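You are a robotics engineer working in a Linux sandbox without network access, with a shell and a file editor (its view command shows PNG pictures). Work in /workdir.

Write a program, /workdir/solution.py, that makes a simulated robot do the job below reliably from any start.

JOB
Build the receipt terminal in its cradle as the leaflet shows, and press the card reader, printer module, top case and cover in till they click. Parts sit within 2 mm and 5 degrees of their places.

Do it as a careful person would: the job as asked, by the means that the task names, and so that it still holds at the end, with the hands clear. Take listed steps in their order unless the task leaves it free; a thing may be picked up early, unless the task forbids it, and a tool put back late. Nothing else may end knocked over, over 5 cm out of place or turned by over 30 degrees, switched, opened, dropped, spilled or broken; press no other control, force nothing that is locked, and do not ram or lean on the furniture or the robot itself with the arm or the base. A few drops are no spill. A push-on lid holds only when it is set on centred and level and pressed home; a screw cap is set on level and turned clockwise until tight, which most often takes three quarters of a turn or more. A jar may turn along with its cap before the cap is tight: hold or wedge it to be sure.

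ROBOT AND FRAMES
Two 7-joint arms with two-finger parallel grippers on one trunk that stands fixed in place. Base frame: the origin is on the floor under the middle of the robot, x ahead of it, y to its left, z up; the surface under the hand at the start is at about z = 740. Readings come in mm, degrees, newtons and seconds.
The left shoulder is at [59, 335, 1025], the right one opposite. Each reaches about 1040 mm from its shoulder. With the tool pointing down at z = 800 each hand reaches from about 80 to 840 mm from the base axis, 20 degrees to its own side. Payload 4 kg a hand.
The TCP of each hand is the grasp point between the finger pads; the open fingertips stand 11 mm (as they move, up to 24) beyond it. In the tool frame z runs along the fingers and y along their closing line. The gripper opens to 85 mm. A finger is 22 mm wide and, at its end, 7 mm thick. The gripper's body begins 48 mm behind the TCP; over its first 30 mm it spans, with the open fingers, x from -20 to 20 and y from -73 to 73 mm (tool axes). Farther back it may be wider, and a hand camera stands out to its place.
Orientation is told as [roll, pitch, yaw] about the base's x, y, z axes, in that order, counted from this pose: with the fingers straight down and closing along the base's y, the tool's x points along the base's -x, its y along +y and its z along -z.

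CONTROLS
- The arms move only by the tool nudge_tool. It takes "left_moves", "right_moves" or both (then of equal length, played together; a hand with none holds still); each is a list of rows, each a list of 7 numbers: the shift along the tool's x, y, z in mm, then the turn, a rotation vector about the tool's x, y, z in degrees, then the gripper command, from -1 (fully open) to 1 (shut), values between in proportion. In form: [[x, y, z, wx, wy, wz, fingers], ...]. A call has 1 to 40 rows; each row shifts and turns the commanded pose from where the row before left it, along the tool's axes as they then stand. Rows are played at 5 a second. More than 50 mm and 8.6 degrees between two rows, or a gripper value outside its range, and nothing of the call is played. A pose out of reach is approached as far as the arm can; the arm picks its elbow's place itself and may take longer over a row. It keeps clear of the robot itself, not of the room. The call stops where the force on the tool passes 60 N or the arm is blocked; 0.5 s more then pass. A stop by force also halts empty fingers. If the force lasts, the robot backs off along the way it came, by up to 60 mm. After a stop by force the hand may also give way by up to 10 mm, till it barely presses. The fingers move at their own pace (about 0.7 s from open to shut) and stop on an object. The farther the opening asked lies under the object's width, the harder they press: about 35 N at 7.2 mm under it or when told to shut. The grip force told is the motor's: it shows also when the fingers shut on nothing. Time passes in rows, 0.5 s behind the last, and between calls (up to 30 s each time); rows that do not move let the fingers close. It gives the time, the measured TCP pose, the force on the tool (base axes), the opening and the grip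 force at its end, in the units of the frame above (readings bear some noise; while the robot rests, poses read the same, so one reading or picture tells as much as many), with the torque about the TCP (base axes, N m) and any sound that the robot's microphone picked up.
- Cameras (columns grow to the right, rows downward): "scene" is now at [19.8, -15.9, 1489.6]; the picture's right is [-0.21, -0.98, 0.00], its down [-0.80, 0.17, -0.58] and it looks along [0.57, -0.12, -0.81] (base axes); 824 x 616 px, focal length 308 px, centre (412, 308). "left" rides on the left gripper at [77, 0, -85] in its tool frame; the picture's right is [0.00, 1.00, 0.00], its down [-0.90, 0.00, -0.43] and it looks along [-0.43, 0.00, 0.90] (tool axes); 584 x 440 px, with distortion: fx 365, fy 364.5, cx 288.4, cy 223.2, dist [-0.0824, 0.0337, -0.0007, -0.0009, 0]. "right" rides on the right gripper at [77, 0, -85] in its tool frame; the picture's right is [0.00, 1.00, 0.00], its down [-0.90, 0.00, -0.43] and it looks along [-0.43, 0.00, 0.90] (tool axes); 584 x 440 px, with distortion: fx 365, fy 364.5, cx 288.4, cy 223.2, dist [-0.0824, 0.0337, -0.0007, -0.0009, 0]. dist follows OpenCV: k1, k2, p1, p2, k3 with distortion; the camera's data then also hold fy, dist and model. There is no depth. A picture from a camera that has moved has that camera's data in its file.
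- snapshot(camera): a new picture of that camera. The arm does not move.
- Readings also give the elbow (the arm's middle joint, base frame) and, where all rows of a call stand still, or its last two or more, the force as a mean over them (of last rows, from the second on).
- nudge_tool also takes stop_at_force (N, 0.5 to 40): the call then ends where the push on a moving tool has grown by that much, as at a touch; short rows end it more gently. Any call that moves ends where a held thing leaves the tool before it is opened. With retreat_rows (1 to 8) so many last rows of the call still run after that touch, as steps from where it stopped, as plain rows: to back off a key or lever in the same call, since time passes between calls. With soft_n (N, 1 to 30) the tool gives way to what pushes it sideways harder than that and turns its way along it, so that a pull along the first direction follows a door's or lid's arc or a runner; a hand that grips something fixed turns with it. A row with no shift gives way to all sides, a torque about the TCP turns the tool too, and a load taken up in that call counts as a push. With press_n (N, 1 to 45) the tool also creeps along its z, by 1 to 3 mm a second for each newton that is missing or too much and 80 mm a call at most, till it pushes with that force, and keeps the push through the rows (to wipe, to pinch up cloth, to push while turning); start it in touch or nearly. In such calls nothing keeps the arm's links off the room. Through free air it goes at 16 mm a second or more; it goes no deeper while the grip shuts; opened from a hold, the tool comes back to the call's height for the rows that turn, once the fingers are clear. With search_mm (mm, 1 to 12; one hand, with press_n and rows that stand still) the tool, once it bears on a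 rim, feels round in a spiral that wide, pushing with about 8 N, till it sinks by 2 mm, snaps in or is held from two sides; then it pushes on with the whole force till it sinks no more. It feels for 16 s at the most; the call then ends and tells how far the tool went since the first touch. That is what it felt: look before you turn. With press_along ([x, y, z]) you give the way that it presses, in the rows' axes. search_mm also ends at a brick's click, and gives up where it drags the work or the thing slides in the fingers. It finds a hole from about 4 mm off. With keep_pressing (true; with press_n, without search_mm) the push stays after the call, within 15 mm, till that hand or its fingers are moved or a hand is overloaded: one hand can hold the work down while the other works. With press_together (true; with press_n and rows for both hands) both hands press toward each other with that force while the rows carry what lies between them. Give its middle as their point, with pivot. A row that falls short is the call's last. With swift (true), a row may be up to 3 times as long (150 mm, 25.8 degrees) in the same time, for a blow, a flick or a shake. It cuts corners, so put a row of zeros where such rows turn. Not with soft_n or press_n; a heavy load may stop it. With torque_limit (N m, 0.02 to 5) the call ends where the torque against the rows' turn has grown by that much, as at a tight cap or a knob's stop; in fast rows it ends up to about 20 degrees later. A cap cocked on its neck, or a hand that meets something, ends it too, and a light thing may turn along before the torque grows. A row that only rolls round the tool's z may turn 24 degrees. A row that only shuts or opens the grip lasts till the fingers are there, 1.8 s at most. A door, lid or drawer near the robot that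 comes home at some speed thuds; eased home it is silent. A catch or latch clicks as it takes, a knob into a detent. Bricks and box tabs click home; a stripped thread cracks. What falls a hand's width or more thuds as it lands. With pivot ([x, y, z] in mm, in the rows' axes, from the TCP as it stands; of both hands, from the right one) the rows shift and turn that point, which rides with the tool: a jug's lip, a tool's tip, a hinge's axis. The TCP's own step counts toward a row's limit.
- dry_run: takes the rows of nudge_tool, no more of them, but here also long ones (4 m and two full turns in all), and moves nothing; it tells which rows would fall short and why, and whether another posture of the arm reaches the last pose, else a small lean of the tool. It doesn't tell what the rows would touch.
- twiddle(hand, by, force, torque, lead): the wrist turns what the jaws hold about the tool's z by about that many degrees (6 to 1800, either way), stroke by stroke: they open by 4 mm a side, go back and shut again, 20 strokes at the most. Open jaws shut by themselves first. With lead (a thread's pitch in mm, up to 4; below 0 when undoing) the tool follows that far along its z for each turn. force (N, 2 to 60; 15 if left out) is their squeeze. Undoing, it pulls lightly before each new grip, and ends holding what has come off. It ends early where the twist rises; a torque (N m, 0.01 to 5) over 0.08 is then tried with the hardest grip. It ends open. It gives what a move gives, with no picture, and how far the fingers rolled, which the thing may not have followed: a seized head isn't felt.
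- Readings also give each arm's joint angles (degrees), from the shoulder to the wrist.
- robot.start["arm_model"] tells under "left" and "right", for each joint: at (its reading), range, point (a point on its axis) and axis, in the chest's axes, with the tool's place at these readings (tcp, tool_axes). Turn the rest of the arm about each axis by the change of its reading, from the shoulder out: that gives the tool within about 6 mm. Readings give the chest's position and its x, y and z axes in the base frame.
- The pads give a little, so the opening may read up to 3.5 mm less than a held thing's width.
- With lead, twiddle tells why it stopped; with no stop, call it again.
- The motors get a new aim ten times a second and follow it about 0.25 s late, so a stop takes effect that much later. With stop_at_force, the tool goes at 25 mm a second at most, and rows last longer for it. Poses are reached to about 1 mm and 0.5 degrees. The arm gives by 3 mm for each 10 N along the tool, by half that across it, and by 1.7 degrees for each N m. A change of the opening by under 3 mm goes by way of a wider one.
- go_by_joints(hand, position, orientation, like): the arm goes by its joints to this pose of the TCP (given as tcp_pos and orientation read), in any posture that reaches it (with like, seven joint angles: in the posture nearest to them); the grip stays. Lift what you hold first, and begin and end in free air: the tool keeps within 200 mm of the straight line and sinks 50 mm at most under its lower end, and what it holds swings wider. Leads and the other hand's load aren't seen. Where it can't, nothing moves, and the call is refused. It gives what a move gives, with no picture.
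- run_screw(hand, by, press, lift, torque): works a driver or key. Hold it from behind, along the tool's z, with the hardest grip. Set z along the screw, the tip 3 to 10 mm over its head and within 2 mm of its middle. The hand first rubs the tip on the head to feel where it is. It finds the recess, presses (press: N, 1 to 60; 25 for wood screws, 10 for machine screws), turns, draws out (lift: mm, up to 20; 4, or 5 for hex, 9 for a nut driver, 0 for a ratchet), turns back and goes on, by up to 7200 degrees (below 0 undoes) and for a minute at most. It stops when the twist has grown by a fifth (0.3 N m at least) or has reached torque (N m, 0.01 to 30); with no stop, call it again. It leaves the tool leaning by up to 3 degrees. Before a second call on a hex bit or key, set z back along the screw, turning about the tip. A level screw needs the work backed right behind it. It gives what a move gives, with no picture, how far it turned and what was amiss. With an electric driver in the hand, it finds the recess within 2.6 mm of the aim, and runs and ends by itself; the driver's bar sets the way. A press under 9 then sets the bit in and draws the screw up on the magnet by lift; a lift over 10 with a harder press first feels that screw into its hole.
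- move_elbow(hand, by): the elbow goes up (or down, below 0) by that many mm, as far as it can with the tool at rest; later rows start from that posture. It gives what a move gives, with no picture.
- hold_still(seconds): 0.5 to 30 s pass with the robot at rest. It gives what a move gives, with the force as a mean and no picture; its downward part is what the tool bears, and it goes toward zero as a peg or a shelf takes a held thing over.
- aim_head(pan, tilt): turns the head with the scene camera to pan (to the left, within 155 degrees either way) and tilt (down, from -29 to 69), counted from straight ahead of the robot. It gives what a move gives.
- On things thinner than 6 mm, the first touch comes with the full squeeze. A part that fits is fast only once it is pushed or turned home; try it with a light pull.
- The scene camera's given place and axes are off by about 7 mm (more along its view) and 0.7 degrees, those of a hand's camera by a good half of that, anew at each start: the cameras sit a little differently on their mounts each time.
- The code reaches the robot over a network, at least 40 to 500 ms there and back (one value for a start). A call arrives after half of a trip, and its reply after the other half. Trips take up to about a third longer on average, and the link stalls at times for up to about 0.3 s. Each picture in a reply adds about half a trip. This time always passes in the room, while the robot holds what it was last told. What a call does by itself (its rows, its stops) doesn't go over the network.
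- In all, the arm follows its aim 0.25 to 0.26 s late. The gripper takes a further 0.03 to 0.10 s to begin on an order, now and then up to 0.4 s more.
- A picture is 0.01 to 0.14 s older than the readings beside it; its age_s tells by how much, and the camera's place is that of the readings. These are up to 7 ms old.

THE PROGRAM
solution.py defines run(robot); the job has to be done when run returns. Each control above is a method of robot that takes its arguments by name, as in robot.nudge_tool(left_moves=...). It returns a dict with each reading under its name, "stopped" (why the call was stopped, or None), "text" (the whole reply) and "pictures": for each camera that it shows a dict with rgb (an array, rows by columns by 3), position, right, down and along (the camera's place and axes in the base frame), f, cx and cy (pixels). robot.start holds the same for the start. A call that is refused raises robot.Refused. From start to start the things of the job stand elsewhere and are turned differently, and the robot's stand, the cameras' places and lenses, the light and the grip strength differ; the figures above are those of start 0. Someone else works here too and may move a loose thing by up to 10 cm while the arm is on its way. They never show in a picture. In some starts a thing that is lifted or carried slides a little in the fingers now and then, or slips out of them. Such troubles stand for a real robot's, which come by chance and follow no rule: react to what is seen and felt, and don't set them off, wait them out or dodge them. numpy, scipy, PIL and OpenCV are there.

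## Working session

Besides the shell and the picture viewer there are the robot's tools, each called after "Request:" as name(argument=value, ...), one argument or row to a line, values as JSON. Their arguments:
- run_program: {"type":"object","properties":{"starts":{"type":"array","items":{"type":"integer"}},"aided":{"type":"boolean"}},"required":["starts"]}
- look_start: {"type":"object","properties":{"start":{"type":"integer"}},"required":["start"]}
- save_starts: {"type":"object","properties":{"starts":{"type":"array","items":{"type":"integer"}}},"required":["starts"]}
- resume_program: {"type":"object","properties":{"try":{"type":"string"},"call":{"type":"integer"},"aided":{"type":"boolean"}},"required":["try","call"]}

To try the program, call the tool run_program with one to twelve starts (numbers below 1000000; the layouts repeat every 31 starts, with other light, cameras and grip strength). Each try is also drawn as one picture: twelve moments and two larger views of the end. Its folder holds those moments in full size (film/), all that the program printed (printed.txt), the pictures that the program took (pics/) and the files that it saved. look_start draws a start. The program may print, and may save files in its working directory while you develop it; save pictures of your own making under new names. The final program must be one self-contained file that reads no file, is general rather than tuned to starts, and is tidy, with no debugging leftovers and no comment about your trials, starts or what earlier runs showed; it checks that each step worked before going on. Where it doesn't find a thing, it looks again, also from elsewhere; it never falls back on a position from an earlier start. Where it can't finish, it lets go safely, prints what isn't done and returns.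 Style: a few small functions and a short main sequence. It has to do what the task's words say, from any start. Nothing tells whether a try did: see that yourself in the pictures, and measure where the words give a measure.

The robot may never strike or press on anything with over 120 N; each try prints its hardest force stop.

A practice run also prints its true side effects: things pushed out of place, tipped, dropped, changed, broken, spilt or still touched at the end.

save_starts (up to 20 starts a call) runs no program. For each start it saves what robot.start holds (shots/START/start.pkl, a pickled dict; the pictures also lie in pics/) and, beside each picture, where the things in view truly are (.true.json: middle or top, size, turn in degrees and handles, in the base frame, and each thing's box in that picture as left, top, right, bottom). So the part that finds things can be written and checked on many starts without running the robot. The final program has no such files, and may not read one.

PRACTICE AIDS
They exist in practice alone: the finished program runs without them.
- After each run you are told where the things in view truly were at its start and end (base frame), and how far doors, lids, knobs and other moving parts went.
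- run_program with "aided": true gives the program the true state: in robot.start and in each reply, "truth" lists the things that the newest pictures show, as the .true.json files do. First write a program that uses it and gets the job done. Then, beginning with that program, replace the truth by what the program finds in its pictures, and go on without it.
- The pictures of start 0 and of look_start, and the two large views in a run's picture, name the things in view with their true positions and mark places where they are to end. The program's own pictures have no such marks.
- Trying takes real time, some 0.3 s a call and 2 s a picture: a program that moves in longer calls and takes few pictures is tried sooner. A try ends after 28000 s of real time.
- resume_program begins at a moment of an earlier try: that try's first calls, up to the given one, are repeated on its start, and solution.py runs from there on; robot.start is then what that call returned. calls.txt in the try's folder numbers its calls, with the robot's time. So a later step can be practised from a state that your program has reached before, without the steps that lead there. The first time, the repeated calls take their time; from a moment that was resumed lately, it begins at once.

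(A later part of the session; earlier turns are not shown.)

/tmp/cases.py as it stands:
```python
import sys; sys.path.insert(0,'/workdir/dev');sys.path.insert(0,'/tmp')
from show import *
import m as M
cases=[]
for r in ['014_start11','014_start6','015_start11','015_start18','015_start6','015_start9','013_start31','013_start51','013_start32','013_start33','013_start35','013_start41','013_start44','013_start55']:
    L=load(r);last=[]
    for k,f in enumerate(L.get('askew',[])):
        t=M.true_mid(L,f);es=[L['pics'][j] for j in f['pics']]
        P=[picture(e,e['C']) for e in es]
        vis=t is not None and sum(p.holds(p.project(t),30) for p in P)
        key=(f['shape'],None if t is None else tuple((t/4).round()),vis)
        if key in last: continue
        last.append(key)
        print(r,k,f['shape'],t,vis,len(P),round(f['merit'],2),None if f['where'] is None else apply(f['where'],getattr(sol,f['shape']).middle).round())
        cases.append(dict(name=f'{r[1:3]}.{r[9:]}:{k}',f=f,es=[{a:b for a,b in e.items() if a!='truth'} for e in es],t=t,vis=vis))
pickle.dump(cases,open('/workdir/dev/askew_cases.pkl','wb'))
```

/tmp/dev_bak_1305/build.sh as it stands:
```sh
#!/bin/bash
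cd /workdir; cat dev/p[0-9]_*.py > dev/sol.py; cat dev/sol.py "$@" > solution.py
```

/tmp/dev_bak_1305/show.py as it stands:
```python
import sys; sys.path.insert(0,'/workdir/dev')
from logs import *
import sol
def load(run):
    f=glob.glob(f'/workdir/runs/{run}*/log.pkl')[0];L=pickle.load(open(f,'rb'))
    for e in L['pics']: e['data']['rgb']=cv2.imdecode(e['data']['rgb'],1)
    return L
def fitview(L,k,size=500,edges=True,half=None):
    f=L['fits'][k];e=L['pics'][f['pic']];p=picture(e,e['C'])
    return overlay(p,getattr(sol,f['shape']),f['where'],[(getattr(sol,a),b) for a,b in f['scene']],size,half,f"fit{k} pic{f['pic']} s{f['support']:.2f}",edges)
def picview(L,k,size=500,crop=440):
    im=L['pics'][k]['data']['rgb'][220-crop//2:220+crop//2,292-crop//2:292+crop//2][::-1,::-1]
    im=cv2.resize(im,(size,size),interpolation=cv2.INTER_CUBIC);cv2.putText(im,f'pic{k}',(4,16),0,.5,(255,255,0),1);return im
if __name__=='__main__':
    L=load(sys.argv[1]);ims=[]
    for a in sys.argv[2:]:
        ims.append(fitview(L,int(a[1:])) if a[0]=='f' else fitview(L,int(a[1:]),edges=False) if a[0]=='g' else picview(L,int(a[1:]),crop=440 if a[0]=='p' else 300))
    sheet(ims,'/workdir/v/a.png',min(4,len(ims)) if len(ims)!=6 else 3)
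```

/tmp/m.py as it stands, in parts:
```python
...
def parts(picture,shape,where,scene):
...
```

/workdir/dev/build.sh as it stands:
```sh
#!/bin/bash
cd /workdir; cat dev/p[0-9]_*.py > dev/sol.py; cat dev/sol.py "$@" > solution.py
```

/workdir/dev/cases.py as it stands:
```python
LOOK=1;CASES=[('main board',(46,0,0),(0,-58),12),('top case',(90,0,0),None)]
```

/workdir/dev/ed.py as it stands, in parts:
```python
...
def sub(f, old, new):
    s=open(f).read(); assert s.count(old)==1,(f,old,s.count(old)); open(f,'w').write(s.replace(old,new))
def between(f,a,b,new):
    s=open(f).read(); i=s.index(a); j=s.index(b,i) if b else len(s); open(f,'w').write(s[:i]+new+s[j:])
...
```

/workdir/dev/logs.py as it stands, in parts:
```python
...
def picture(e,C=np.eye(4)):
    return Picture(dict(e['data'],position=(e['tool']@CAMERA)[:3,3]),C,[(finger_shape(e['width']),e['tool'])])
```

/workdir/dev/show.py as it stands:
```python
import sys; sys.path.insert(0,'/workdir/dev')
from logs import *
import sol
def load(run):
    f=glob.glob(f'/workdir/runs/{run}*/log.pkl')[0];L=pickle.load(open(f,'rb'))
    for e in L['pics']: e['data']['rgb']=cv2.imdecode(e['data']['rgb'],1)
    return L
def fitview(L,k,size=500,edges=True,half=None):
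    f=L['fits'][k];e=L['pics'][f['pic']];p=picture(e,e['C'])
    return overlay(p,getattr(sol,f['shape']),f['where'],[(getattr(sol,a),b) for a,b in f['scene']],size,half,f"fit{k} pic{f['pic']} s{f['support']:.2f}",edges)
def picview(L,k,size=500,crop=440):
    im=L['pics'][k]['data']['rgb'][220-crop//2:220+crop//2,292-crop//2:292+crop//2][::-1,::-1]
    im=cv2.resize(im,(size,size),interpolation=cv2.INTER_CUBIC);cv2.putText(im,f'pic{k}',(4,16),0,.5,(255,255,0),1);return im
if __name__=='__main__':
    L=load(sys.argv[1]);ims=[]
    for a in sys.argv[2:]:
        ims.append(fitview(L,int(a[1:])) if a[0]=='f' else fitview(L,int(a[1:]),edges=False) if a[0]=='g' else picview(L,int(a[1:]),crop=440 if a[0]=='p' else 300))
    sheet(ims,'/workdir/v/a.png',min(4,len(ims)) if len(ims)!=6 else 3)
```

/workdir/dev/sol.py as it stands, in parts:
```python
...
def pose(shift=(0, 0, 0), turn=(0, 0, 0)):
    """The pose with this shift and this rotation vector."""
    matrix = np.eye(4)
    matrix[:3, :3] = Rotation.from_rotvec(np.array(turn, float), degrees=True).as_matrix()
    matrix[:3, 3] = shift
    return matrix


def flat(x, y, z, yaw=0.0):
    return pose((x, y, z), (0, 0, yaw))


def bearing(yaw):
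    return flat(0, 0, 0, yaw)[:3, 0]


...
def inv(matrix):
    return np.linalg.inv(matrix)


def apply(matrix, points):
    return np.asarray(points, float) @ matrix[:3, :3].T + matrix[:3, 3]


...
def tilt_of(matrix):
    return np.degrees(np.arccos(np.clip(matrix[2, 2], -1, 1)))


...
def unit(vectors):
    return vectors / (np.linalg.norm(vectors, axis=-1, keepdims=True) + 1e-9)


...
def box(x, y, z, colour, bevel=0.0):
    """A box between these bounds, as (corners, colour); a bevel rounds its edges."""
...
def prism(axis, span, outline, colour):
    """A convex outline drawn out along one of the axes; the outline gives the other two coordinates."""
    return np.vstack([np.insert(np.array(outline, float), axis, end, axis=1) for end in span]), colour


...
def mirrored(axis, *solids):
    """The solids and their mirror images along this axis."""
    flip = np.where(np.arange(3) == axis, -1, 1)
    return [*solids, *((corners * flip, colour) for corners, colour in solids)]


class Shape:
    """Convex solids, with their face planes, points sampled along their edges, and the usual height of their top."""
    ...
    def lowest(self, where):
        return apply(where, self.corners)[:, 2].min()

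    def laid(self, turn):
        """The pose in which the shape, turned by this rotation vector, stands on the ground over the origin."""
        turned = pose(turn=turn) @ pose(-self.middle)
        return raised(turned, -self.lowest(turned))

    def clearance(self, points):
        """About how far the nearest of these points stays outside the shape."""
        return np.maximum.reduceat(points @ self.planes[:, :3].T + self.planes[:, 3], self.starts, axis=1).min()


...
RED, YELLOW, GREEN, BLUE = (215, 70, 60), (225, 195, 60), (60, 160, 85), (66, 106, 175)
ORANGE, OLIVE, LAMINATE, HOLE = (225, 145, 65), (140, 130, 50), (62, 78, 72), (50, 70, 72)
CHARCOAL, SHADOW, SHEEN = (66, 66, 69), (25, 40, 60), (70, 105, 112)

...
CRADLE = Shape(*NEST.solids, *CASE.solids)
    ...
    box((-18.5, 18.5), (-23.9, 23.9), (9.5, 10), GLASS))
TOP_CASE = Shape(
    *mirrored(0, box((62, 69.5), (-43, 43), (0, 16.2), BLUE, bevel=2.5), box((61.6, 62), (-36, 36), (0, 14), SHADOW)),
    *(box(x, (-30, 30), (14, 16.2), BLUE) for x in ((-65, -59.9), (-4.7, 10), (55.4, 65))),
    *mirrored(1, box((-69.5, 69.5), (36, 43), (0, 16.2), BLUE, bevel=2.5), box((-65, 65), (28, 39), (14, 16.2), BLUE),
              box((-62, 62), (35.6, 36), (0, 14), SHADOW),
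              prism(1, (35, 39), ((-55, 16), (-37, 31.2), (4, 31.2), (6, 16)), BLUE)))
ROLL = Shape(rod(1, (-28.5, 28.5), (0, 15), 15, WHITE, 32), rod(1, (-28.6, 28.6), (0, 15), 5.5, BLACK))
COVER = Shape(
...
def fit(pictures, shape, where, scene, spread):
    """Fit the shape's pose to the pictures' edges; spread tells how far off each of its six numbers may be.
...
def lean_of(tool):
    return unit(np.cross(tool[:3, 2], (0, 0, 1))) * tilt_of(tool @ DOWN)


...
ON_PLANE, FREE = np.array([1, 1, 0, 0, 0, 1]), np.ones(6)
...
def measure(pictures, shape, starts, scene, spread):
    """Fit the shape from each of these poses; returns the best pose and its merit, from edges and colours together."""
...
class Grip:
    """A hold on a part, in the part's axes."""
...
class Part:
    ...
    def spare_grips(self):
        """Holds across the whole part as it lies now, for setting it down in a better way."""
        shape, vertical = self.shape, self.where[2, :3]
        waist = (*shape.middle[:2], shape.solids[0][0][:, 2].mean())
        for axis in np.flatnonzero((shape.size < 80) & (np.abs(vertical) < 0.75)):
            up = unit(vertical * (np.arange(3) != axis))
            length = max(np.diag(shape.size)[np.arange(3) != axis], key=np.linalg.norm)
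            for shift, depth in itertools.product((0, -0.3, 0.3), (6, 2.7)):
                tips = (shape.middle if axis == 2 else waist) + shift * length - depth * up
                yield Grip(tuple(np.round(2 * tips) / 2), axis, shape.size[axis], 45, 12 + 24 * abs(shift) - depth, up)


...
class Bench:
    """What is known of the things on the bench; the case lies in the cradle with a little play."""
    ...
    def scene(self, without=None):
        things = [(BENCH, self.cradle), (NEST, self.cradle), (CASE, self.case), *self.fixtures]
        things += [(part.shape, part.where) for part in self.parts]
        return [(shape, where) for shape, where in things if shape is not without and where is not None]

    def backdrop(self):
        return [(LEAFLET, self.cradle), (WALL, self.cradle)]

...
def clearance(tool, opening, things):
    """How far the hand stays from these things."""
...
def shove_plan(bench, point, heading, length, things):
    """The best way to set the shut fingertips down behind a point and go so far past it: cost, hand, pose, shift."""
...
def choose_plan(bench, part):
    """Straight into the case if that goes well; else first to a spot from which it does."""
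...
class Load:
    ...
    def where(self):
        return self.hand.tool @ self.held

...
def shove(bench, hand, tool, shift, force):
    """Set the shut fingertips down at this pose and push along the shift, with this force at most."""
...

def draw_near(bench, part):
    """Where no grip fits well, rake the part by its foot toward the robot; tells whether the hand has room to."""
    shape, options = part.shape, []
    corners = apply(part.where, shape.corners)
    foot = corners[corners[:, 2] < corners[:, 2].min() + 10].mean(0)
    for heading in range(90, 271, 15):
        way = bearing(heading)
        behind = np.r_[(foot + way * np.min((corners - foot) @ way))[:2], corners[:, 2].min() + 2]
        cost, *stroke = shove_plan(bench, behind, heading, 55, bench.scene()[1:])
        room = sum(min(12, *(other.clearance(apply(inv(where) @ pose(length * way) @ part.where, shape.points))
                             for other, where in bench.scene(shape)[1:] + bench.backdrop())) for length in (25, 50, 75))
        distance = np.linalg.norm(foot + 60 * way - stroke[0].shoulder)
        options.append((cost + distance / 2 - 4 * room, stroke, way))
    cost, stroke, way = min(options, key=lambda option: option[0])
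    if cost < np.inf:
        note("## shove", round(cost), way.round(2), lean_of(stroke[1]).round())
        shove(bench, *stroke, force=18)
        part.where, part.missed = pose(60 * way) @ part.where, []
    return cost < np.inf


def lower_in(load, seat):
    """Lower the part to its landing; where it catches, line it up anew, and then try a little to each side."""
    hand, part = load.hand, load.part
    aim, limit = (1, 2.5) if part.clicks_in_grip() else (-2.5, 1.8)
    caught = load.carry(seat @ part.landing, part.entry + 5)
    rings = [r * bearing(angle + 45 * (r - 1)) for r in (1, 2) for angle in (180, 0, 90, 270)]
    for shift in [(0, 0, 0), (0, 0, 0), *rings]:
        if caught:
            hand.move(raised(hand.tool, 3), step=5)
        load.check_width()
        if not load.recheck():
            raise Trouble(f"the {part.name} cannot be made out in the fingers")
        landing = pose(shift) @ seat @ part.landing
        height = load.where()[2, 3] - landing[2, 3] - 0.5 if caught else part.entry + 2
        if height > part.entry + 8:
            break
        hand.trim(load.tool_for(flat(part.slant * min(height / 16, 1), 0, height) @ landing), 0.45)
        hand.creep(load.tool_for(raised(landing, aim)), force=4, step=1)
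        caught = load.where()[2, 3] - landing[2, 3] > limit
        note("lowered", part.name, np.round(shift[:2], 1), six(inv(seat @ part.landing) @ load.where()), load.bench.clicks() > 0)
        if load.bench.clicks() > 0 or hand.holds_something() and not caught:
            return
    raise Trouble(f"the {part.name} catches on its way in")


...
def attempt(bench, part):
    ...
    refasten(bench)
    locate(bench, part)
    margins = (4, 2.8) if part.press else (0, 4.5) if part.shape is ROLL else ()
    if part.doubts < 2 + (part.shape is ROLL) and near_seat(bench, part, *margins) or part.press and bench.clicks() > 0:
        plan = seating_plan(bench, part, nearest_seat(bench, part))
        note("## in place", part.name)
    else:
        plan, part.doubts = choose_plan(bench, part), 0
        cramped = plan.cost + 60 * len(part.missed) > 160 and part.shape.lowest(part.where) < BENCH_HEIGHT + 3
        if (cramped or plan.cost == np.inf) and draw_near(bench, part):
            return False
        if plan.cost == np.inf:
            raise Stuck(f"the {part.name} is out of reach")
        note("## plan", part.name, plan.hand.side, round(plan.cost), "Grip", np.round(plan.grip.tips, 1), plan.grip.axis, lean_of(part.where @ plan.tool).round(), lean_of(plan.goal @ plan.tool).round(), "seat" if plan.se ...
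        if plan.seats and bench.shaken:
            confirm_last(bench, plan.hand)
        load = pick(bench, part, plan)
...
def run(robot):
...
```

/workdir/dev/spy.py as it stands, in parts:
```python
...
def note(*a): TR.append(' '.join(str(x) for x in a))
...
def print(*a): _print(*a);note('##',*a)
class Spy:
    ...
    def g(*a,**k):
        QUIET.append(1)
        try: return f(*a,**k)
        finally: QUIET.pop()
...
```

View /workdir/v/a.png

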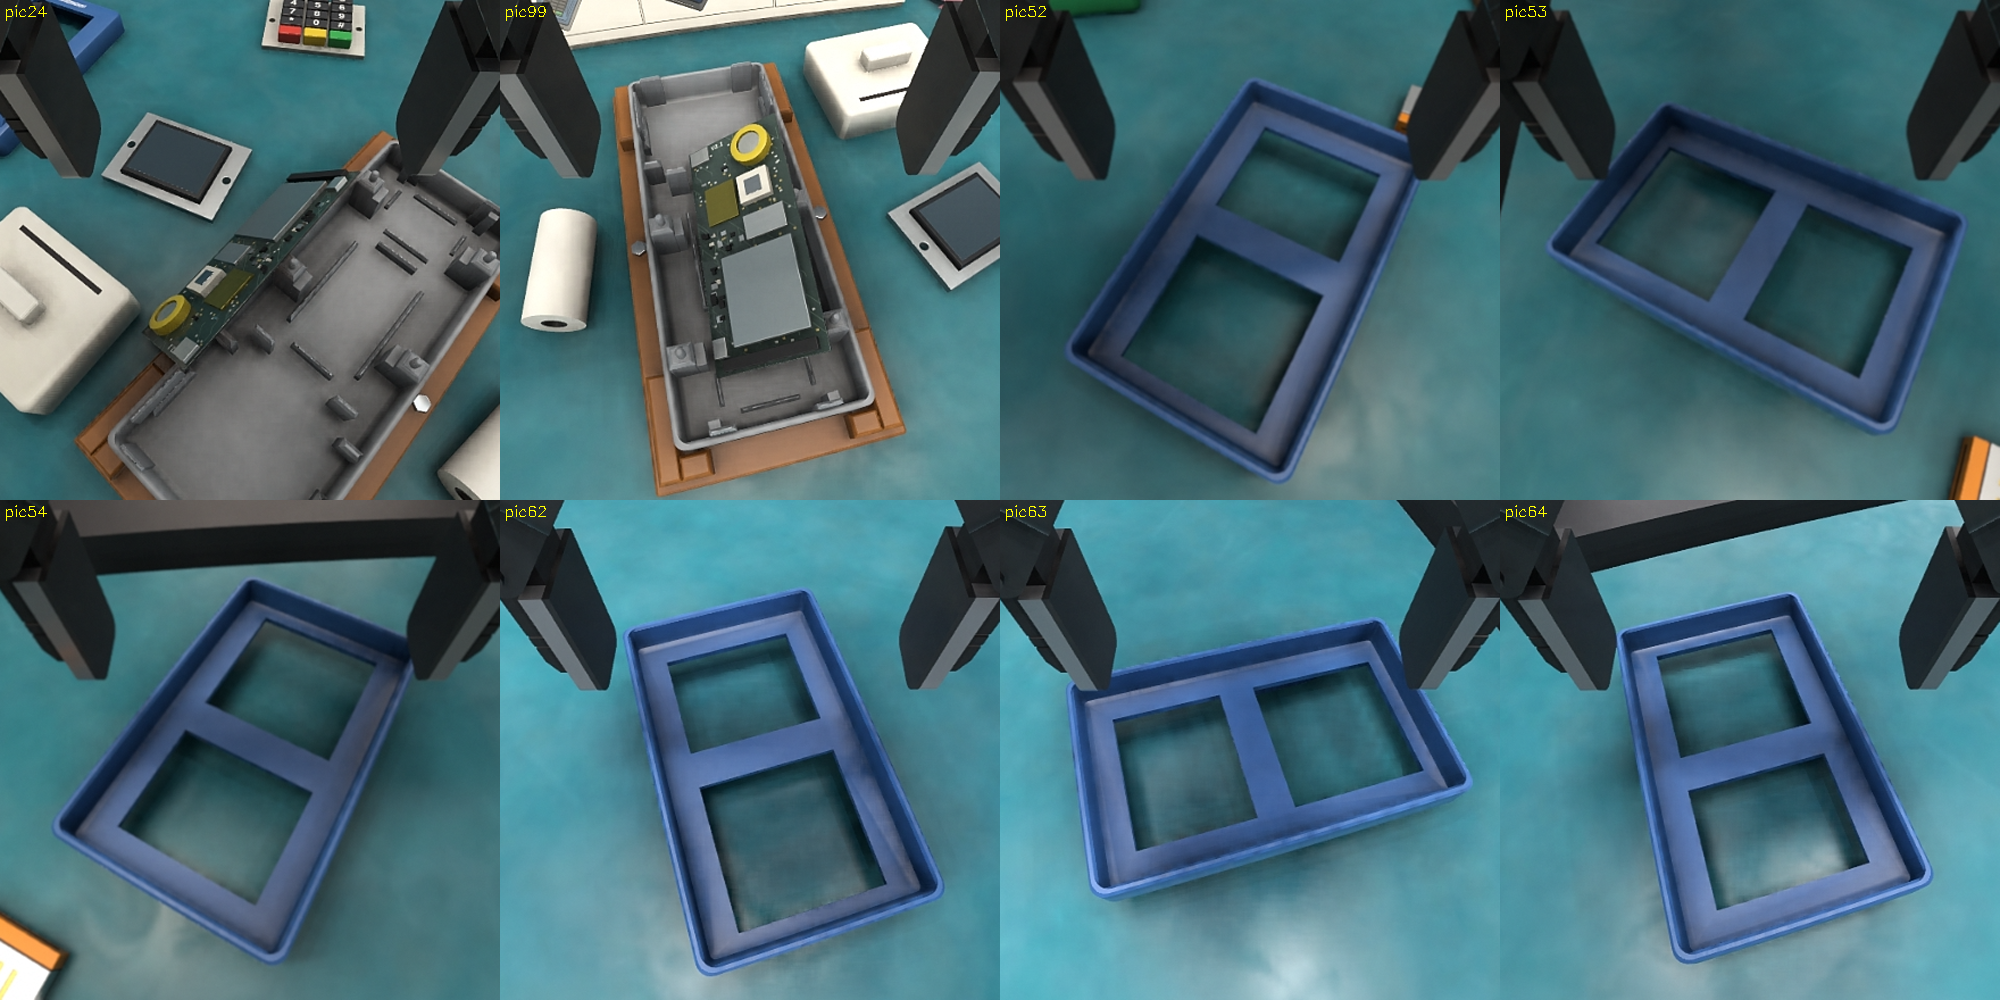

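```bash
cd /workdir; ls runs/*/log.pkl | wc -l; ls runs/03[2-9]*/log.pkl | head -50 | cut -d/ -f2 | tr '\n' ' '; cat dev/logs.py | head -30; nproc
cat > dev/t_top.py <<'E'
import sys; sys.path.insert(0,'/workdir/dev')
from show import *
from sol import *
from multiprocessing import Pool
def model(t,shadow,bevel,plate=14):
    walls=[box((69.5-t,69.5),(-41,41),(0,14),BLUE,bevel=bevel)],[box((-67.5,67.5),(43-t,43),(0,14),BLUE,bevel=bevel)]
    if bevel==0:
        walls=[prism(1,(-41,41),((69.5-t,0),(68.5,0),(69.5,2),(69.5,13.7),(68.75,15.45),(67,16.2),(69.5-t,16.2)),BLUE)],[prism(0,(-67.5,67.5),((43-t,0),(42,0),(43,2),(43,13.7),(42.25,15.45),(40.5,16.2),(43-t,16.2)),BLUE)]
    else:
        walls=[box((69.5-t,69.5),(-42,42),(0,16.2),BLUE,bevel=bevel)],[box((-68.5,68.5),(43-t,43),(0,16.2),BLUE,bevel=bevel)]
    return Shape(*mirrored(0,*walls[0],*[box((69.1-t,69.5-t),(-40,40),(1,plate),shadow)]*bool(shadow)),
      *(box(x,(-30,30),(plate,16.2),BLUE) for x in ((-67,-59.9),(-4.7,10),(55.4,67))),
      *mirrored(1,*walls[1],box((-67,67),(28,40.5),(plate,16.2),BLUE),*[box((-66.5,66.5),(42.6-t,43-t),(1,plate),shadow)]*bool(shadow),
         prism(1,(35,39),((-55,16),(-37,31.2),(4,31.2),(6,16)),BLUE)))
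M={'old':TOP_CASE,'3 none':model(3,None,0),'3 sh':model(3,SHADOW,0),'3 mid':model(3,(45,75,120),0),'3b':model(3.2,(45,75,120),1.5)}
def job(run):
    L=load(run);out=[];seen=set()
    for k,f in enumerate(L['fits']):
        if f['shape']!='TOP_CASE' or f['pic'] in seen: continue
        es=L['pics'][f['pic']:f['pic']+1];sc=[(getattr(sol,a),b) for a,b in f['scene']];W=f['where'];kind='up'
        if run.startswith('041') and f['pic']>=len(L['pics'])-4:
            t=L['truth']['top case'];kind='over';es=L['pics'][-4:]
            starts=[flat(*t['centre'][:2],740,t['yaw']+90+a)@TOP_CASE.laid((180,0,0)) for a in (0,180)]
        elif f['support']<.55: continue
        else: starts=[W];kind='bench' if W[2,3]<742 else 'seat' if W[2,3]<773 else 'air';kind+=str(int(es[0]['width']<80))
        seen.add(f['pic']);P=[picture(e,e['C']) for e in es]
        for n,s in M.items():
            V,m=measure(P,s,starts,sc,FREE);out.append((kind,n,m,fit(P,s,V,sc,.5*FREE)[1],*(np.r_[(inv(starts[0])@V)[:3,3]] if kind!='over' else (s.lowest(V),tilt_of(V),0))))
    return out
if __name__=='__main__':
    runs=[g.split('/')[-2] for g in sorted(glob.glob('/workdir/runs/0[34]*/log.pkl'))][-16:]
    R=sum(Pool(4).map(job,runs),[])
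    for kind in sorted({r[0] for r in R}):
        for n in M:
            a=np.array([r[2:] for r in R if r[:2]==(kind,n)]);print(kind,n,len(a),a.mean(0).round(2),a.min(0)[:2].round(2),a.std(0)[2:].round(2))
E
OMP_NUM_THREADS=1 python dev/t_top.py
```

```text
106
032_start88 032_start90 032_start91 032_start92 033_start93 033_start94 033_start95 033_start96 033_start97 033_start98 034_start100 034_start101 034_start102 034_start103 034_start104 034_start106 034_start107 034_start108 034_start109 034_start110 034_start99 035_start111 035_start112 035_start113 035_start114 035_start115 035_start116 035_start117 035_start118 035_start119 035_start120 035_start121 035_start122 039_start123 from viz import *
import time,glob
TRUE={'green battery':'battery','main board':'board','keypad':'keypad','display':'display','small paper roll':'roll','card reader':'reader','terminal printer module':'printer','top case':'top case','printer cover':'cover','bottom case':'cradle'}
SH=dict(cradle=CRADLE,reader=READER,battery=BATTERY,board=BOARD,printer=PRINTER,keypad=KEYPAD,display=DISPLAY,roll=ROLL,cover=COVER);SH['top case']=TOP_CASE
def tpose(t):
    z=740 if t['name']=='bottom case' else t['foot_top_z'][0]
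    return flat(*t['centre'][:2],z,t['yaw']+90)
def picture(e,C=np.eye(4)):
    return Picture(dict(e['data'],position=(e['tool']@CAMERA)[:3,3]),C,[(finger_shape(e['width']),e['tool'])])
2
air1 old 10 [ 0.73  0.71  0.   -0.   -0.  ] [0.7  0.64] [0.01 0.   0.02]
air1 3 none 10 [0.75 0.72 0.05 0.   0.02] [0.71 0.62] [0.03 0.01 0.03]
air1 3 sh 10 [0.74 0.71 0.06 0.   0.02] [0.71 0.61] [0.03 0.01 0.03]
air1 3 mid 10 [0.74 0.71 0.05 0.   0.03] [0.71 0.61] [0.04 0.01 0.03]
air1 3b 10 [ 0.75  0.72  0.12 -0.   -0.19] [0.72 0.63] [0.12 0.04 0.09]
bench0 old 29 [ 0.67  0.87  0.   -0.02  0.34] [0.52 0.77] [0.15 0.21 0.29]
bench0 3 none 29 [ 0.64  0.88  0.03 -0.01  0.38] [0.54 0.78] [0.16 0.21 0.28]
bench0 3 sh 29 [ 0.64  0.86  0.02 -0.    0.38] [0.49 0.75] [0.15 0.22 0.28]
bench0 3 mid 29 [ 0.64  0.86  0.02 -0.    0.38] [0.5  0.75] [0.15 0.22 0.28]
bench0 3b 29 [ 0.64  0.86 -0.02 -0.03  0.08] [0.49 0.78] [0.13 0.19 0.23]
bench1 old 18 [0.6  0.67 0.05 0.28 0.33] [0.41 0.58] [0.28 0.51 0.19]
bench1 3 none 18 [0.58 0.75 0.08 0.11 0.36] [0.48 0.6 ] [0.32 0.27 0.2 ]
bench1 3 sh 18 [0.57 0.67 0.09 0.17 0.34] [0.43 0.57] [0.34 0.27 0.19]
bench1 3 mid 18 [0.57 0.68 0.09 0.17 0.34] [0.45 0.57] [0.34 0.27 0.19]
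bench1 3b 18 [0.56 0.68 0.07 0.07 0.16] [0.45 0.55] [0.27 0.15 0.2 ]
over old 3 [  0.4    0.54 740.85 177.08   0.  ] [0.39 0.5 ] [0.14 0.08 0.  ]
over 3 none 3 [  0.62   0.8  740.36 177.12   0.  ] [0.61 0.78] [0.21 0.04 0.  ]
over 3 sh 3 [  0.58   0.83 740.77 177.17   0.  ] [0.57 0.83] [0.24 0.06 0.  ]
over 3 mid 3 [  0.62   0.83 740.77 177.17   0.  ] [0.62 0.83] [0.24 0.06 0.  ]
over 3b 3 [  0.63   0.84 741.27 177.22   0.  ] [0.62 0.84] [0.15 0.06 0.  ]
seat0 old 9 [ 0.84  0.91 -0.12 -0.03 -0.11] [0.79 0.83] [0.26 0.13 0.32]
seat0 3 none 9 [ 0.84  0.91 -0.1  -0.05 -0.12] [0.79 0.84] [0.22 0.12 0.26]
seat0 3 sh 9 [ 0.84  0.91 -0.11 -0.05 -0.12] [0.79 0.84] [0.22 0.12 0.26]
seat0 3 mid 9 [ 0.84  0.91 -0.11 -0.05 -0.12] [0.79 0.84] [0.22 0.12 0.26]
seat0 3b 9 [ 0.85  0.93 -0.07 -0.17 -0.44] [0.79 0.83] [0.24 0.12 0.29]
```

```bash
cd /workdir; PYTHONPATH=dev python - <<'E'
from ed import *
between(p1,'TOP_CASE = Shape(','ROLL = Shape','''SKIRT = np.array(((-3, 0), (-1, 0), (0, 2), (0, 13.7), (-0.75, 15.45), (-2.5, 16.2), (-3, 16.2)))
TOP_CASE = Shape(
    *mirrored(0, prism(1, (-41, 41), SKIRT + (69.5, 0), BLUE)),
    *(box(x, (-30, 30), (14, 16.2), BLUE) for x in ((-67, -59.9), (-4.7, 10), (55.4, 67))),
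    *mirrored(1, prism(0, (-67.5, 67.5), SKIRT + (43, 0), BLUE), box((-67, 67), (28, 40.5), (14, 16.2), BLUE),
              prism(1, (35, 39), ((-55, 16), (-37, 31.2), (4, 31.2), (6, 16)), BLUE)))
''')
sub(p1,'CHARCOAL, SHADOW, SHEEN = (66, 66, 69), (25, 40, 60), (70, 105, 112)','CHARCOAL, SHEEN = (66, 66, 69), (70, 105, 112)')
sub(p5,'''        """Holds across the whole part as it lies now, for setting it down in a better way."""
        shape, vertical = self.shape, self.where[2, :3]
''','''        """Holds for setting the part down in a better way: across the whole of it, or on the wide top case's end."""
        shape, vertical = self.shape, self.where[2, :3]
        if shape is TOP_CASE:
            yield from (Grip((62.5, 0, 6), 0, 14, 45, 20), Grip((68, 0, 11), 0, 3, 45, 20, (0, 0, -1)))
            return
''')
between(p6,'def draw_near','def lower_in','''def draw_near(bench, part):
    """Where no grip fits well, rake the part by its foot toward the robot; tells whether the hand has room to."""
    shape, options = part.shape, []
    corners, things = apply(part.where, shape.corners), bench.scene(shape)[1:] + bench.backdrop()
    foot = corners[corners[:, 2] < corners[:, 2].min() + 10].mean(0)
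    for heading in range(90, 271, 15):
        way = bearing(heading)
        behind = np.r_[(foot + way * np.min((corners - foot) @ way))[:2], corners[:, 2].min() + 2]
        cost, hand, tool, shift = shove_plan(bench, behind, heading, 55, bench.scene()[1:])
        for length in (25, 50, 75):
            points = apply(part.where, shape.points) + length * way
            cost -= 4 * np.clip(min(other.clearance(apply(inv(where), points)) for other, where in things), -3, 12)
        if cost < 500 and clearance(pose(shift) @ tool, 0, [(CRADLE, bench.cradle)]) > 0:
            options.append((cost + np.linalg.norm(foot + 60 * way - hand.shoulder) / 2, hand, tool, shift))
    if options:
        _, hand, tool, shift = min(options, key=lambda option: option[0])
        note("## shove", round(_), shift.round(), lean_of(tool).round())
        shove(bench, hand, tool, shift, force=18)
        part.where, part.missed = pose(60 * unit(shift)) @ part.where, []
    return bool(options)


''')
sub(p6,'plan.cost + 60 * len(part.missed) > 160','plan.cost + 120 * len(part.missed) > 260')
E
echo "LOOK=0;CASES=[('top case',(90,0,0),None)]" > dev/cases.py
bash dev/build.sh dev/spy.py dev/upset.py dev/cases.py
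cat > dev/t_shove.py <<'E'
import sys; sys.path.insert(0,'/workdir/dev')
from show import *
from sol import *
import pickle
sol.note=lambda *a:print('   ',*a);sol.shove=lambda *a,**k:None
class R: start=pickle.load(open(sorted(glob.glob('/workdir/shots/*/start.pkl'))[0],'rb'))
for run,ks in (('041_start125',[0]),('041_start131',[0,1,17]),('041_start123',[0,1]),('041_start135',[0,1,2]),('040_start123',[0,1,2]),('040_start125',[0,1,2,6,8])):
    L=load(run)
    for k in ks:
        f=L['askew'][k];sc=dict(f['scene']);sc[f['shape']]=f['where'];b=Bench(R);b.cradle,b.case=sc['NEST'],sc['CASE'];b.fixtures=[(getattr(sol,n),sc[n]) for n in ('BOARD_REST','ROLL_REST') if n in sc]
        N={id(v):k for k,v in vars(sol).items() if isinstance(v,Shape)}
        for p in b.parts: p.where=sc[N[id(p.shape)]]
        p=b.parts[2];t=time.time();print(run,k,(inv(b.cradle)@p.where)[:3,3].round(),round(tilt_of(p.where)),round(choose_plan(b,p).cost),end='');draw_near(b,p) or print('none');
E
OMP_NUM_THREADS=1 python dev/t_shove.py
```

```text
041_start125 0 [  1. -55.  21.] 47 342    ## shove 512 [-72. -19.   0.] [ 30. -27.   0.]
041_start131 0 [  0. -55.  20.] 45 210    ## shove 326 [-75.   0.   0.] [15. -0.  0.]
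041_start131 1 [-68. -82.   5.] 7 210    ## shove 321 [-72. -19.   0.] [30. -9.  0.]
041_start131 17 [-75. -82.   5.] 7 155    ## shove 319 [-75.   0.   0.] [ 0. -0.  0.]
041_start123 0 [  2. -58.  20.] 42 257    ## shove 277 [-75.   0.   0.] [ 0. -0.  0.]
041_start123 1 [-67. -82.   5.] 8 236    ## shove 239 [-86. -23.   0.] [30. -0.  0.]
041_start135 0 [ -0. -55.  21.] 48 259    ## shove 323 [-75.   0.   0.] [15. -0.  0.]Traceback (most recent call last):
  File "/workdir/dev/t_shove.py", line 13, in <module>
    p=b.parts[2];t=time.time();print(run,k,(inv(b.cradle)@p.where)[:3,3].round(),round(tilt_of(p.where)),round(choose_plan(b,p).cost),end='');draw_near(b,p) or print('none');
                                                                                                         ~~~~~^^^^^^^^^^^^^^^^^^^^^^^
OverflowError: cannot convert float infinity to integer
```

Request:
run_program(
  starts=[123,131,135,137],
  aided=true,
)

```text
start 123: the program ran to its end; ended at 523 s after 264 calls; force stops 0; side effects: none; picture: runs/042_start123/film.png
truly, at the start (base frame, mm): green battery middle [514.0, 217.0, 749.0], turned -179.0 degrees; main board middle [589.0, 119.0, 757.0], turned -81.0 degrees; keypad middle [395.0, -118.0, 746.0], turned -89.0 degrees; display middle [562.0, -480.0, 745.0], turned 172.0 degrees; small paper roll middle [642.0, 272.0, 755.0], turned -28.0 degrees; card reader middle [390.0, 23.0, 745.0], turned -119.0 degrees; terminal printer module middle [649.0, 27.0, 756.0], turned 3.0 degrees; top case middle [553.0, -349.0, 756.0], turned -88.0 degrees; printer cover middle [688.0, -268.0, 757.0], turned 96.0 degrees; board rest middle [589.0, 119.0, 747.0], turned 7.0 degrees; bottom case middle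 [595.0, -90.0, 765.0], turned -90.0 degrees; roll rest middle [700.0, 180.0, 744.0], turned 0.0 degrees
truly, at the end (base frame, mm): green battery middle [514.0, 217.0, 749.0], turned -179.0 degrees; main board middle [589.0, 119.0, 757.0], turned -81.0 degrees; keypad middle [395.0, -118.0, 746.0], turned -89.0 degrees; display middle [562.0, -480.0, 745.0], turned 172.0 degrees; small paper roll middle [642.0, 272.0, 755.0], turned -28.0 degrees; card reader middle [390.0, 23.0, 745.0], turned -119.0 degrees; terminal printer module middle [649.0, 27.0, 756.0], turned 3.0 degrees; top case middle [559.0, -90.0, 786.0], turned -90.0 degrees; printer cover middle [688.0, -268.0, 757.0], turned 96.0 degrees; module nest middle [555.0, -625.0, 750.0], turned -86.0 degrees; bare printer module middle [678.0, -670.0, 756.0], turned 82.0 degrees; board rest middle [589.0, 119.0, 747.0], turned 7.0 degrees; bottom case middle [595.0, -90.0, 765.0], turned -90.0 degrees
the top case does not lie in the fingers as it should
Starting again: the top case is not where it was.
The terminal is built.

start 131: the program ran to its end; ended at 455 s after 217 calls; force stops 0; side effects: none; picture: runs/042_start131/film.png
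truly, at the start (base frame, mm): green battery middle [406.0, -89.0, 749.0], turned 37.0 degrees; main board middle [643.0, 130.0, 757.0], turned -83.0 degrees; keypad middle [677.0, -284.0, 746.0], turned -175.0 degrees; display middle [605.0, -139.0, 745.0], turned -78.0 degrees; small paper roll middle [515.0, 222.0, 755.0], turned 175.0 degrees; card reader middle [616.0, 257.0, 745.0], turned 44.0 degrees; terminal printer module middle [819.0, 282.0, 756.0], turned -103.0 degrees; top case middle [528.0, -305.0, 756.0], turned -166.0 degrees; printer cover middle [710.0, -152.0, 757.0], turned -4.0 degrees; bottom case middle [595.0, 10.0, 765.0], turned -90.0 degrees; board rest middle [643.0, 130.0, 747.0], turned 5.0 degrees; module nest middle [555.0, -525.0, 750.0], turned -86.0 degrees; pink display cloth middle [844.0, -312.0, 760.0]; roll rest middle [700.0, 280.0, 744.0], turned 0.0 degrees
truly, at the end (base frame, mm): green battery middle [406.0, -89.0, 749.0], turned 37.0 degrees; main board middle [643.0, 130.0, 757.0], turned -83.0 degrees; keypad middle [677.0, -284.0, 746.0], turned -175.0 degrees; display middle [605.0, -139.0, 745.0], turned -78.0 degrees; small paper roll middle [515.0, 222.0, 755.0], turned 175.0 degrees; card reader middle [616.0, 257.0, 745.0], turned 44.0 degrees; terminal printer module middle [819.0, 282.0, 756.0], turned -103.0 degrees; top case middle [559.0, 10.0, 786.0], turned -90.0 degrees; printer cover middle [710.0, -152.0, 757.0], turned -4.0 degrees; module nest middle [555.0, -525.0, 750.0], turned -86.0 degrees; bare printer module middle [678.0, -570.0, 756.0], turned 82.0 degrees; roll rest middle [700.0, 280.0, 744.0], turned 0.0 degrees
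The terminal is built.

start 135: the program ran to its end; ended at 401 s after 209 calls; force stops 0; side effects: none; picture: runs/042_start135/film.png
truly, at the start (base frame, mm): green battery middle [727.0, 174.0, 749.0], turned -84.0 degrees; main board middle [468.0, 280.0, 757.0], turned -74.0 degrees; keypad middle [463.0, -78.0, 746.0], turned -15.0 degrees; display middle [399.0, 144.0, 745.0], turned -149.0 degrees; small paper roll middle [611.0, 359.0, 755.0], turned 171.0 degrees; card reader middle [597.0, -59.0, 745.0], turned 81.0 degrees; terminal printer module middle [635.0, 239.0, 756.0], turned -97.0 degrees; top case middle [387.0, -223.0, 756.0], turned 137.0 degrees; printer cover middle [701.0, -182.0, 757.0], turned 172.0 degrees; bottom case middle [595.0, 60.0, 765.0], turned -90.0 degrees; roll rest middle [700.0, 330.0, 744.0], turned 0.0 degrees
truly, at the end (base frame, mm): green battery middle [727.0, 174.0, 749.0], turned -84.0 degrees; main board middle [468.0, 280.0, 757.0], turned -74.0 degrees; keypad middle [463.0, -78.0, 746.0], turned -15.0 degrees; display middle [399.0, 144.0, 745.0], turned -149.0 degrees; small paper roll middle [611.0, 359.0, 755.0], turned 171.0 degrees; card reader middle [597.0, -59.0, 745.0], turned 81.0 degrees; terminal printer module middle [635.0, 239.0, 756.0], turned -97.0 degrees; top case middle [560.0, 61.0, 786.0], turned -90.0 degrees; printer cover middle [701.0, -182.0, 757.0], turned 172.0 degrees; module nest middle [555.0, -475.0, 750.0], turned -86.0 degrees; bare printer module middle [678.0, -520.0, 756.0], turned 82.0 degrees; roll rest middle [700.0, 330.0, 744.0], turned 0.0 degrees
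The terminal is built.

start 137: the program ran to its end; ended at 150 s after 88 calls; force stops 0; side effects: none; picture: runs/042_start137/film.png
truly, at the start (base frame, mm): green battery middle [487.0, 99.0, 749.0], turned 21.0 degrees; main board middle [618.0, 147.0, 757.0], turned -69.0 degrees; keypad middle [456.0, -15.0, 746.0], turned -124.0 degrees; display middle [618.0, -175.0, 745.0], turned -111.0 degrees; small paper roll middle [841.0, 211.0, 755.0], turned 23.0 degrees; card reader middle [593.0, 247.0, 745.0], turned 70.0 degrees; terminal printer module middle [742.0, 113.0, 756.0], turned 7.0 degrees; top case middle [657.0, -339.0, 756.0], turned 141.0 degrees; printer cover middle [760.0, -172.0, 757.0], turned -81.0 degrees; bottom case middle [645.0, -40.0, 765.0], turned -90.0 degrees; roll rest middle [750.0, 230.0, 744.0], turned 0.0 degrees
truly, at the end (base frame, mm): green battery middle [487.0, 99.0, 749.0], turned 21.0 degrees; main board middle [618.0, 147.0, 757.0], turned -69.0 degrees; keypad middle [456.0, -15.0, 746.0], turned -124.0 degrees; display middle [618.0, -175.0, 745.0], turned -111.0 degrees; small paper roll middle [841.0, 211.0, 755.0], turned 23.0 degrees; card reader middle [593.0, 247.0, 745.0], turned 70.0 degrees; terminal printer module middle [742.0, 113.0, 756.0], turned 7.0 degrees; top case middle [657.0, -339.0, 756.0], turned 141.0 degrees; printer cover middle [760.0, -172.0, 757.0], turned -81.0 degrees; module nest middle [605.0, -575.0, 750.0], turned -86.0 degrees; bare printer module middle [728.0, -620.0, 756.0], turned 82.0 degrees
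Stopped: 'NoneType' object has no attribute 'width'. Not done: card reader, battery, main board, printer module, keypad, display, top case, paper roll, cover.
```

```bash
cd /workdir; bash dev/sum.sh 042 | cut -c1-260 | grep -v '^$\|close '; grep -A22 '## plan' runs/042_start131/trace.txt | head -30 | cut -c1-140; grep -B8 'not where it was' runs/042_start123/trace.txt | cut -c1-150
```

```text
== 042_start123
  ## UPSET top case 36.23419032417419 Grip(tips=(62.5, 0, 6), axis=0, width=14, lean=50, cost=0, up=(0, 0, 1))
  ## the top case does not lie in the fingers as it should
  ## UPSET top case 46.23419032417419 Grip(tips=(62.5, 0, 6), axis=0, width=14, lean=50, cost=0, up=(0, 0, 1)) #0p28 ASKEW(314.3,121.3,773.3,-172.8,50.0,-4.8 m0.63) lv0.35
top l170 STAGE [68 0 11] 0 [-32. 17. 0.] [52. -0. 0.] [344.32 154.17 783. -90. 0. 0. ] SLID(0.1,0.7,0.7,0.3,0.1,-0.0 s0.82) #1p35 ASKEW(344.5,154.7,783.8,-90.2,0.8,-0.9 m0.61) lv-0.0
top l65 STAGE [62.5 0. 6. ] 0 [-53. 1. 0.] [32. 19. -0.] [344.32 169.77 740. 0. 0. 30. ] SLID(0.3,-1.1,1.4,-1.8,0.5,0.3 s0.77)
top l0 
  ## Starting again: the top case is not where it was. #2p47 ASKEW(400.4,244.8,739.6,-0.2,-0.1,31.2 m0.69) lv0.68
top l10  L(-0.0,-0.9,1.4) P! I(-0.1,-0.1,0.3 t0.1 s0.86 c-0.1,-0.5)
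  ## The terminal is built.
== 042_start131
  ## UPSET top case 40.79881443558314 Grip(tips=(62.5, 0, 6), axis=0, width=14, lean=50, cost=0, up=(0, 0, 1)) #1p26 ASKEW(346.1,12.3,773.3,178.9,-4.2,4.2 m0.63) lv0.36
top l170 STAGE [68 0 11] 0 [36. -4. 0.] [-52. -0. 0.] [344.37 85.44 783. 90. 0. 0. ] SLID(0.6,1.4,-0.3,0.2,0.5,0.4 s0.72) #2p33 ASKEW(345.3,86.5,782.9,89.8,0.1,0.3 m0.64) lv-0.0
top r65 STAGE [62.5 0. 6. ] 0 [52. 0. -0.] [32. 19. -0.] [344.37 69.84 740. -0. -0. -150. ] SLID(0.7,0.8,0.3,1.5,-0.2,0.5 s0.8)
top l0  SLID(-1.1,0.0,-0.1,-0.2,0.1,0.1 s0.62) L(-0.6,-0.4,1.2) P! I(-0.1,-0.0,0.2 t0.1 s0.87 c-0.5,-0.6)
  ## The terminal is built.
== 042_start135
  ## UPSET top case 35.0 Grip(tips=(62.5, 0, 6), axis=0, width=14, lean=50, cost=0, up=(0, 0, 1)) #0p24 ASKEW(342.9,-256.5,773.4,179.1,-4.0,4.4 m0.62) lv0.39
top r170 STAGE [68 0 11] 0 [37. -4. 0.] [-52. -0. 0.] [344.9 -183.82 783. 90. 0. 0. ] SLID(0.1,-0.9,0.8,-1.0,0.3,0.2 s0.94) #1p31 ASKEW(345.0,-184.7,783.8,90.0,0.9,1.2 m0.64) lv0.0
top r68 STAGE [62.5 0. 6. ] 0 [52. 1. -0.] [-37. -0. 0.] [344.9 -199.42 740. 0. 0. 0. ]
top r3  L(-0.5,0.6,1.9) P! I(-0.1,0.1,0.3 t0.1 s0.9 c0.3,0.6)
  ## The terminal is built.
== 042_start137
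  ## UPSET top case inf None
  ## Stopped: 'NoneType' object has no attribute 'width'. Not done: card reader, battery, main board, printer module, keypad, display, top case, paper roll, cover.
## plan top case left 170 Grip [68  0 11] 0 [36. -4.  0.] [-52.  -0.   0.] [344.37  85.44 783.    90.     0.     0.  ]
117 l 18 412.7 -4.9 885.3 | -3.1 -36.5 89.2 F 0.2 -1.1 -0.2 w 26.9  
119 pic 30 left [413.1  -4.9 885.7] F [0.12, 0.07, 0.29]
   fit 13 pic 30 TOP_CASE [-0.13  0.77  0.7   1.04  0.28  0.21] s 0.83
120 l 3 409.6 -6.3 826.9 | -3.7 -37.6 89.2 F -0.6 -0.4 -0.5 w 12.7  
121 l 18 stop_a=6 412.5 -5.5 790.4 | -3.7 -37.5 89.2 F 0.5 0.0 -0.1 w 12.7  
122 l 1 411.9 -6.8 790.9 | -3.7 -37.4 89.2 F 0.2 -0.6 0.0 w 12.7  
123 l 1 412.0 -6.8 790.9 | -3.9 -37.6 89.6 F 0.5 0.3 -0.3 w 2.8  
125 pic 31 left [412.1  -6.9 791.1] F [0.2, -0.11, 0.06]
   fit 14 pic 31 TOP_CASE [-2.23 -2.86  0.49  0.06 -0.12 -0.25] s 0.58
   fit 15 pic 31 TOP_CASE [-0.1  -0.23  0.09  0.02 -0.02  0.05] s 0.59
126 l 7 411.7 -6.4 886.9 | -3.9 -37.6 89.6 F -0.3 0.9 -0.2 w 2.8  
127 l 12 413.2 101.6 895.2 | -0.8 52.6 89.7 F -0.7 0.1 -1.3 w 2.8  
128 l 13 stop_a=4 413.8 101.5 845.0 | -0.6 52.5 89.8 F 0.1 -0.2 -0.3 w 2.8  
130 pic 32 left [414.  101.6 845.2] F [0.23, -0.26, -0.47]
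   fit 16 pic 32 TOP_CASE [ 0.5   1.14 -0.22  0.22  0.47  0.45] s 0.72
   fit 17 pic 32 TOP_CASE [ 0.6   1.46 -0.33  0.2   0.51  0.44] s 0.72
in hand [ 0.6   1.37 -0.3   0.2   0.5   0.4 ] 0.72
   fit 18 pic 32 TOP_CASE [ 1.1   0.8   0.    0.   -0.   -0.42] s 0.66
   held [ 1.1   0.8  -0.   -0.   -0.   -0.42] [0.16]
131 l 12 stop_a=3 413.3 101.5 811.3 | -0.7 52.5 89.8 F 0.4 0.4 0.0 w 2.8  
132 l 11 stop_a=2 413.8 102.4 799.1 | -0.4 52.5 90.0 F 1.5 -0.2 1.8 w 2.8 FORCE 
133 l 1 413.6 101.7 799.1 | -0.4 52.5 89.5 F -0.5 -0.4 0.2 w 7.9  
--
## plan top case right 65 Grip [62.5  0.   6. ] 0 [52.  0. -0.] [32. 19. -0.] [ 344.37   69.84  740.     -0.     -0.   -150.  ]
150 l 10 399.4 439.9 958.2 | -0.1 0.0 -127.7 F 0.1 0.8 0.6 w 85.1  
151 r 13 407.1 54.9 890.6 | -0.1 51.8 -89.8 F 0.6 0.6 0.2 w 38.2  
153 pic 37 right [407.3  54.7 890.6] F [-0.03, -0.1, -0.12]
   fit 24 pic 37 TOP_CASE [-0.31 -0.96  0.11 -0.13  0.13  0.32] s 0.64
154 r 6 409.4 5.6 799.0 | 0.8 52.4 -89.2 F -0.2 1.2 -0.3 w 24.2  
200 pic 44 left [ 598.9 -104.6  884.5] F [0.08, -0.05, 0.01]
201 l 15 573.8 -87.7 881.2 | 0.0 0.2 -3.3 F 0.7 -0.7 -0.8 w 85.1  
203 pic 45 left [573.7 -88.1 881.4] F [0.15, -0.05, 0.32]
   fit 36 pic 44 CASE [-0.15  0.07  0.    0.    0.   -0.01] s 0.81
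   fit 37 pic 44 CASE [-0.15  0.06 -2.11 -0.08  0.02 -0.01] s 0.81
204 l 9 341.4 164.2 835.0 | -0.1 -0.2 31.3 F -0.5 1.1 -0.8 w 85.1  
206 pic 46 left [341.4 164.3 834.9] F [0.0, -0.11, 0.09]
   fit 38 pic 46 TOP_CASE [-0.37  0.74  0.    0.    0.   -0.89] s 0.0
## Starting again: the top case is not where it was.
```

```bash
cd /workdir; echo "LOOK=0;CASES=[('main board',(46,0,0),(0,-58),12)]" > dev/cases.py
bash dev/build.sh dev/spy.py dev/upset.py dev/cases.py
```

```text
(no output)
```

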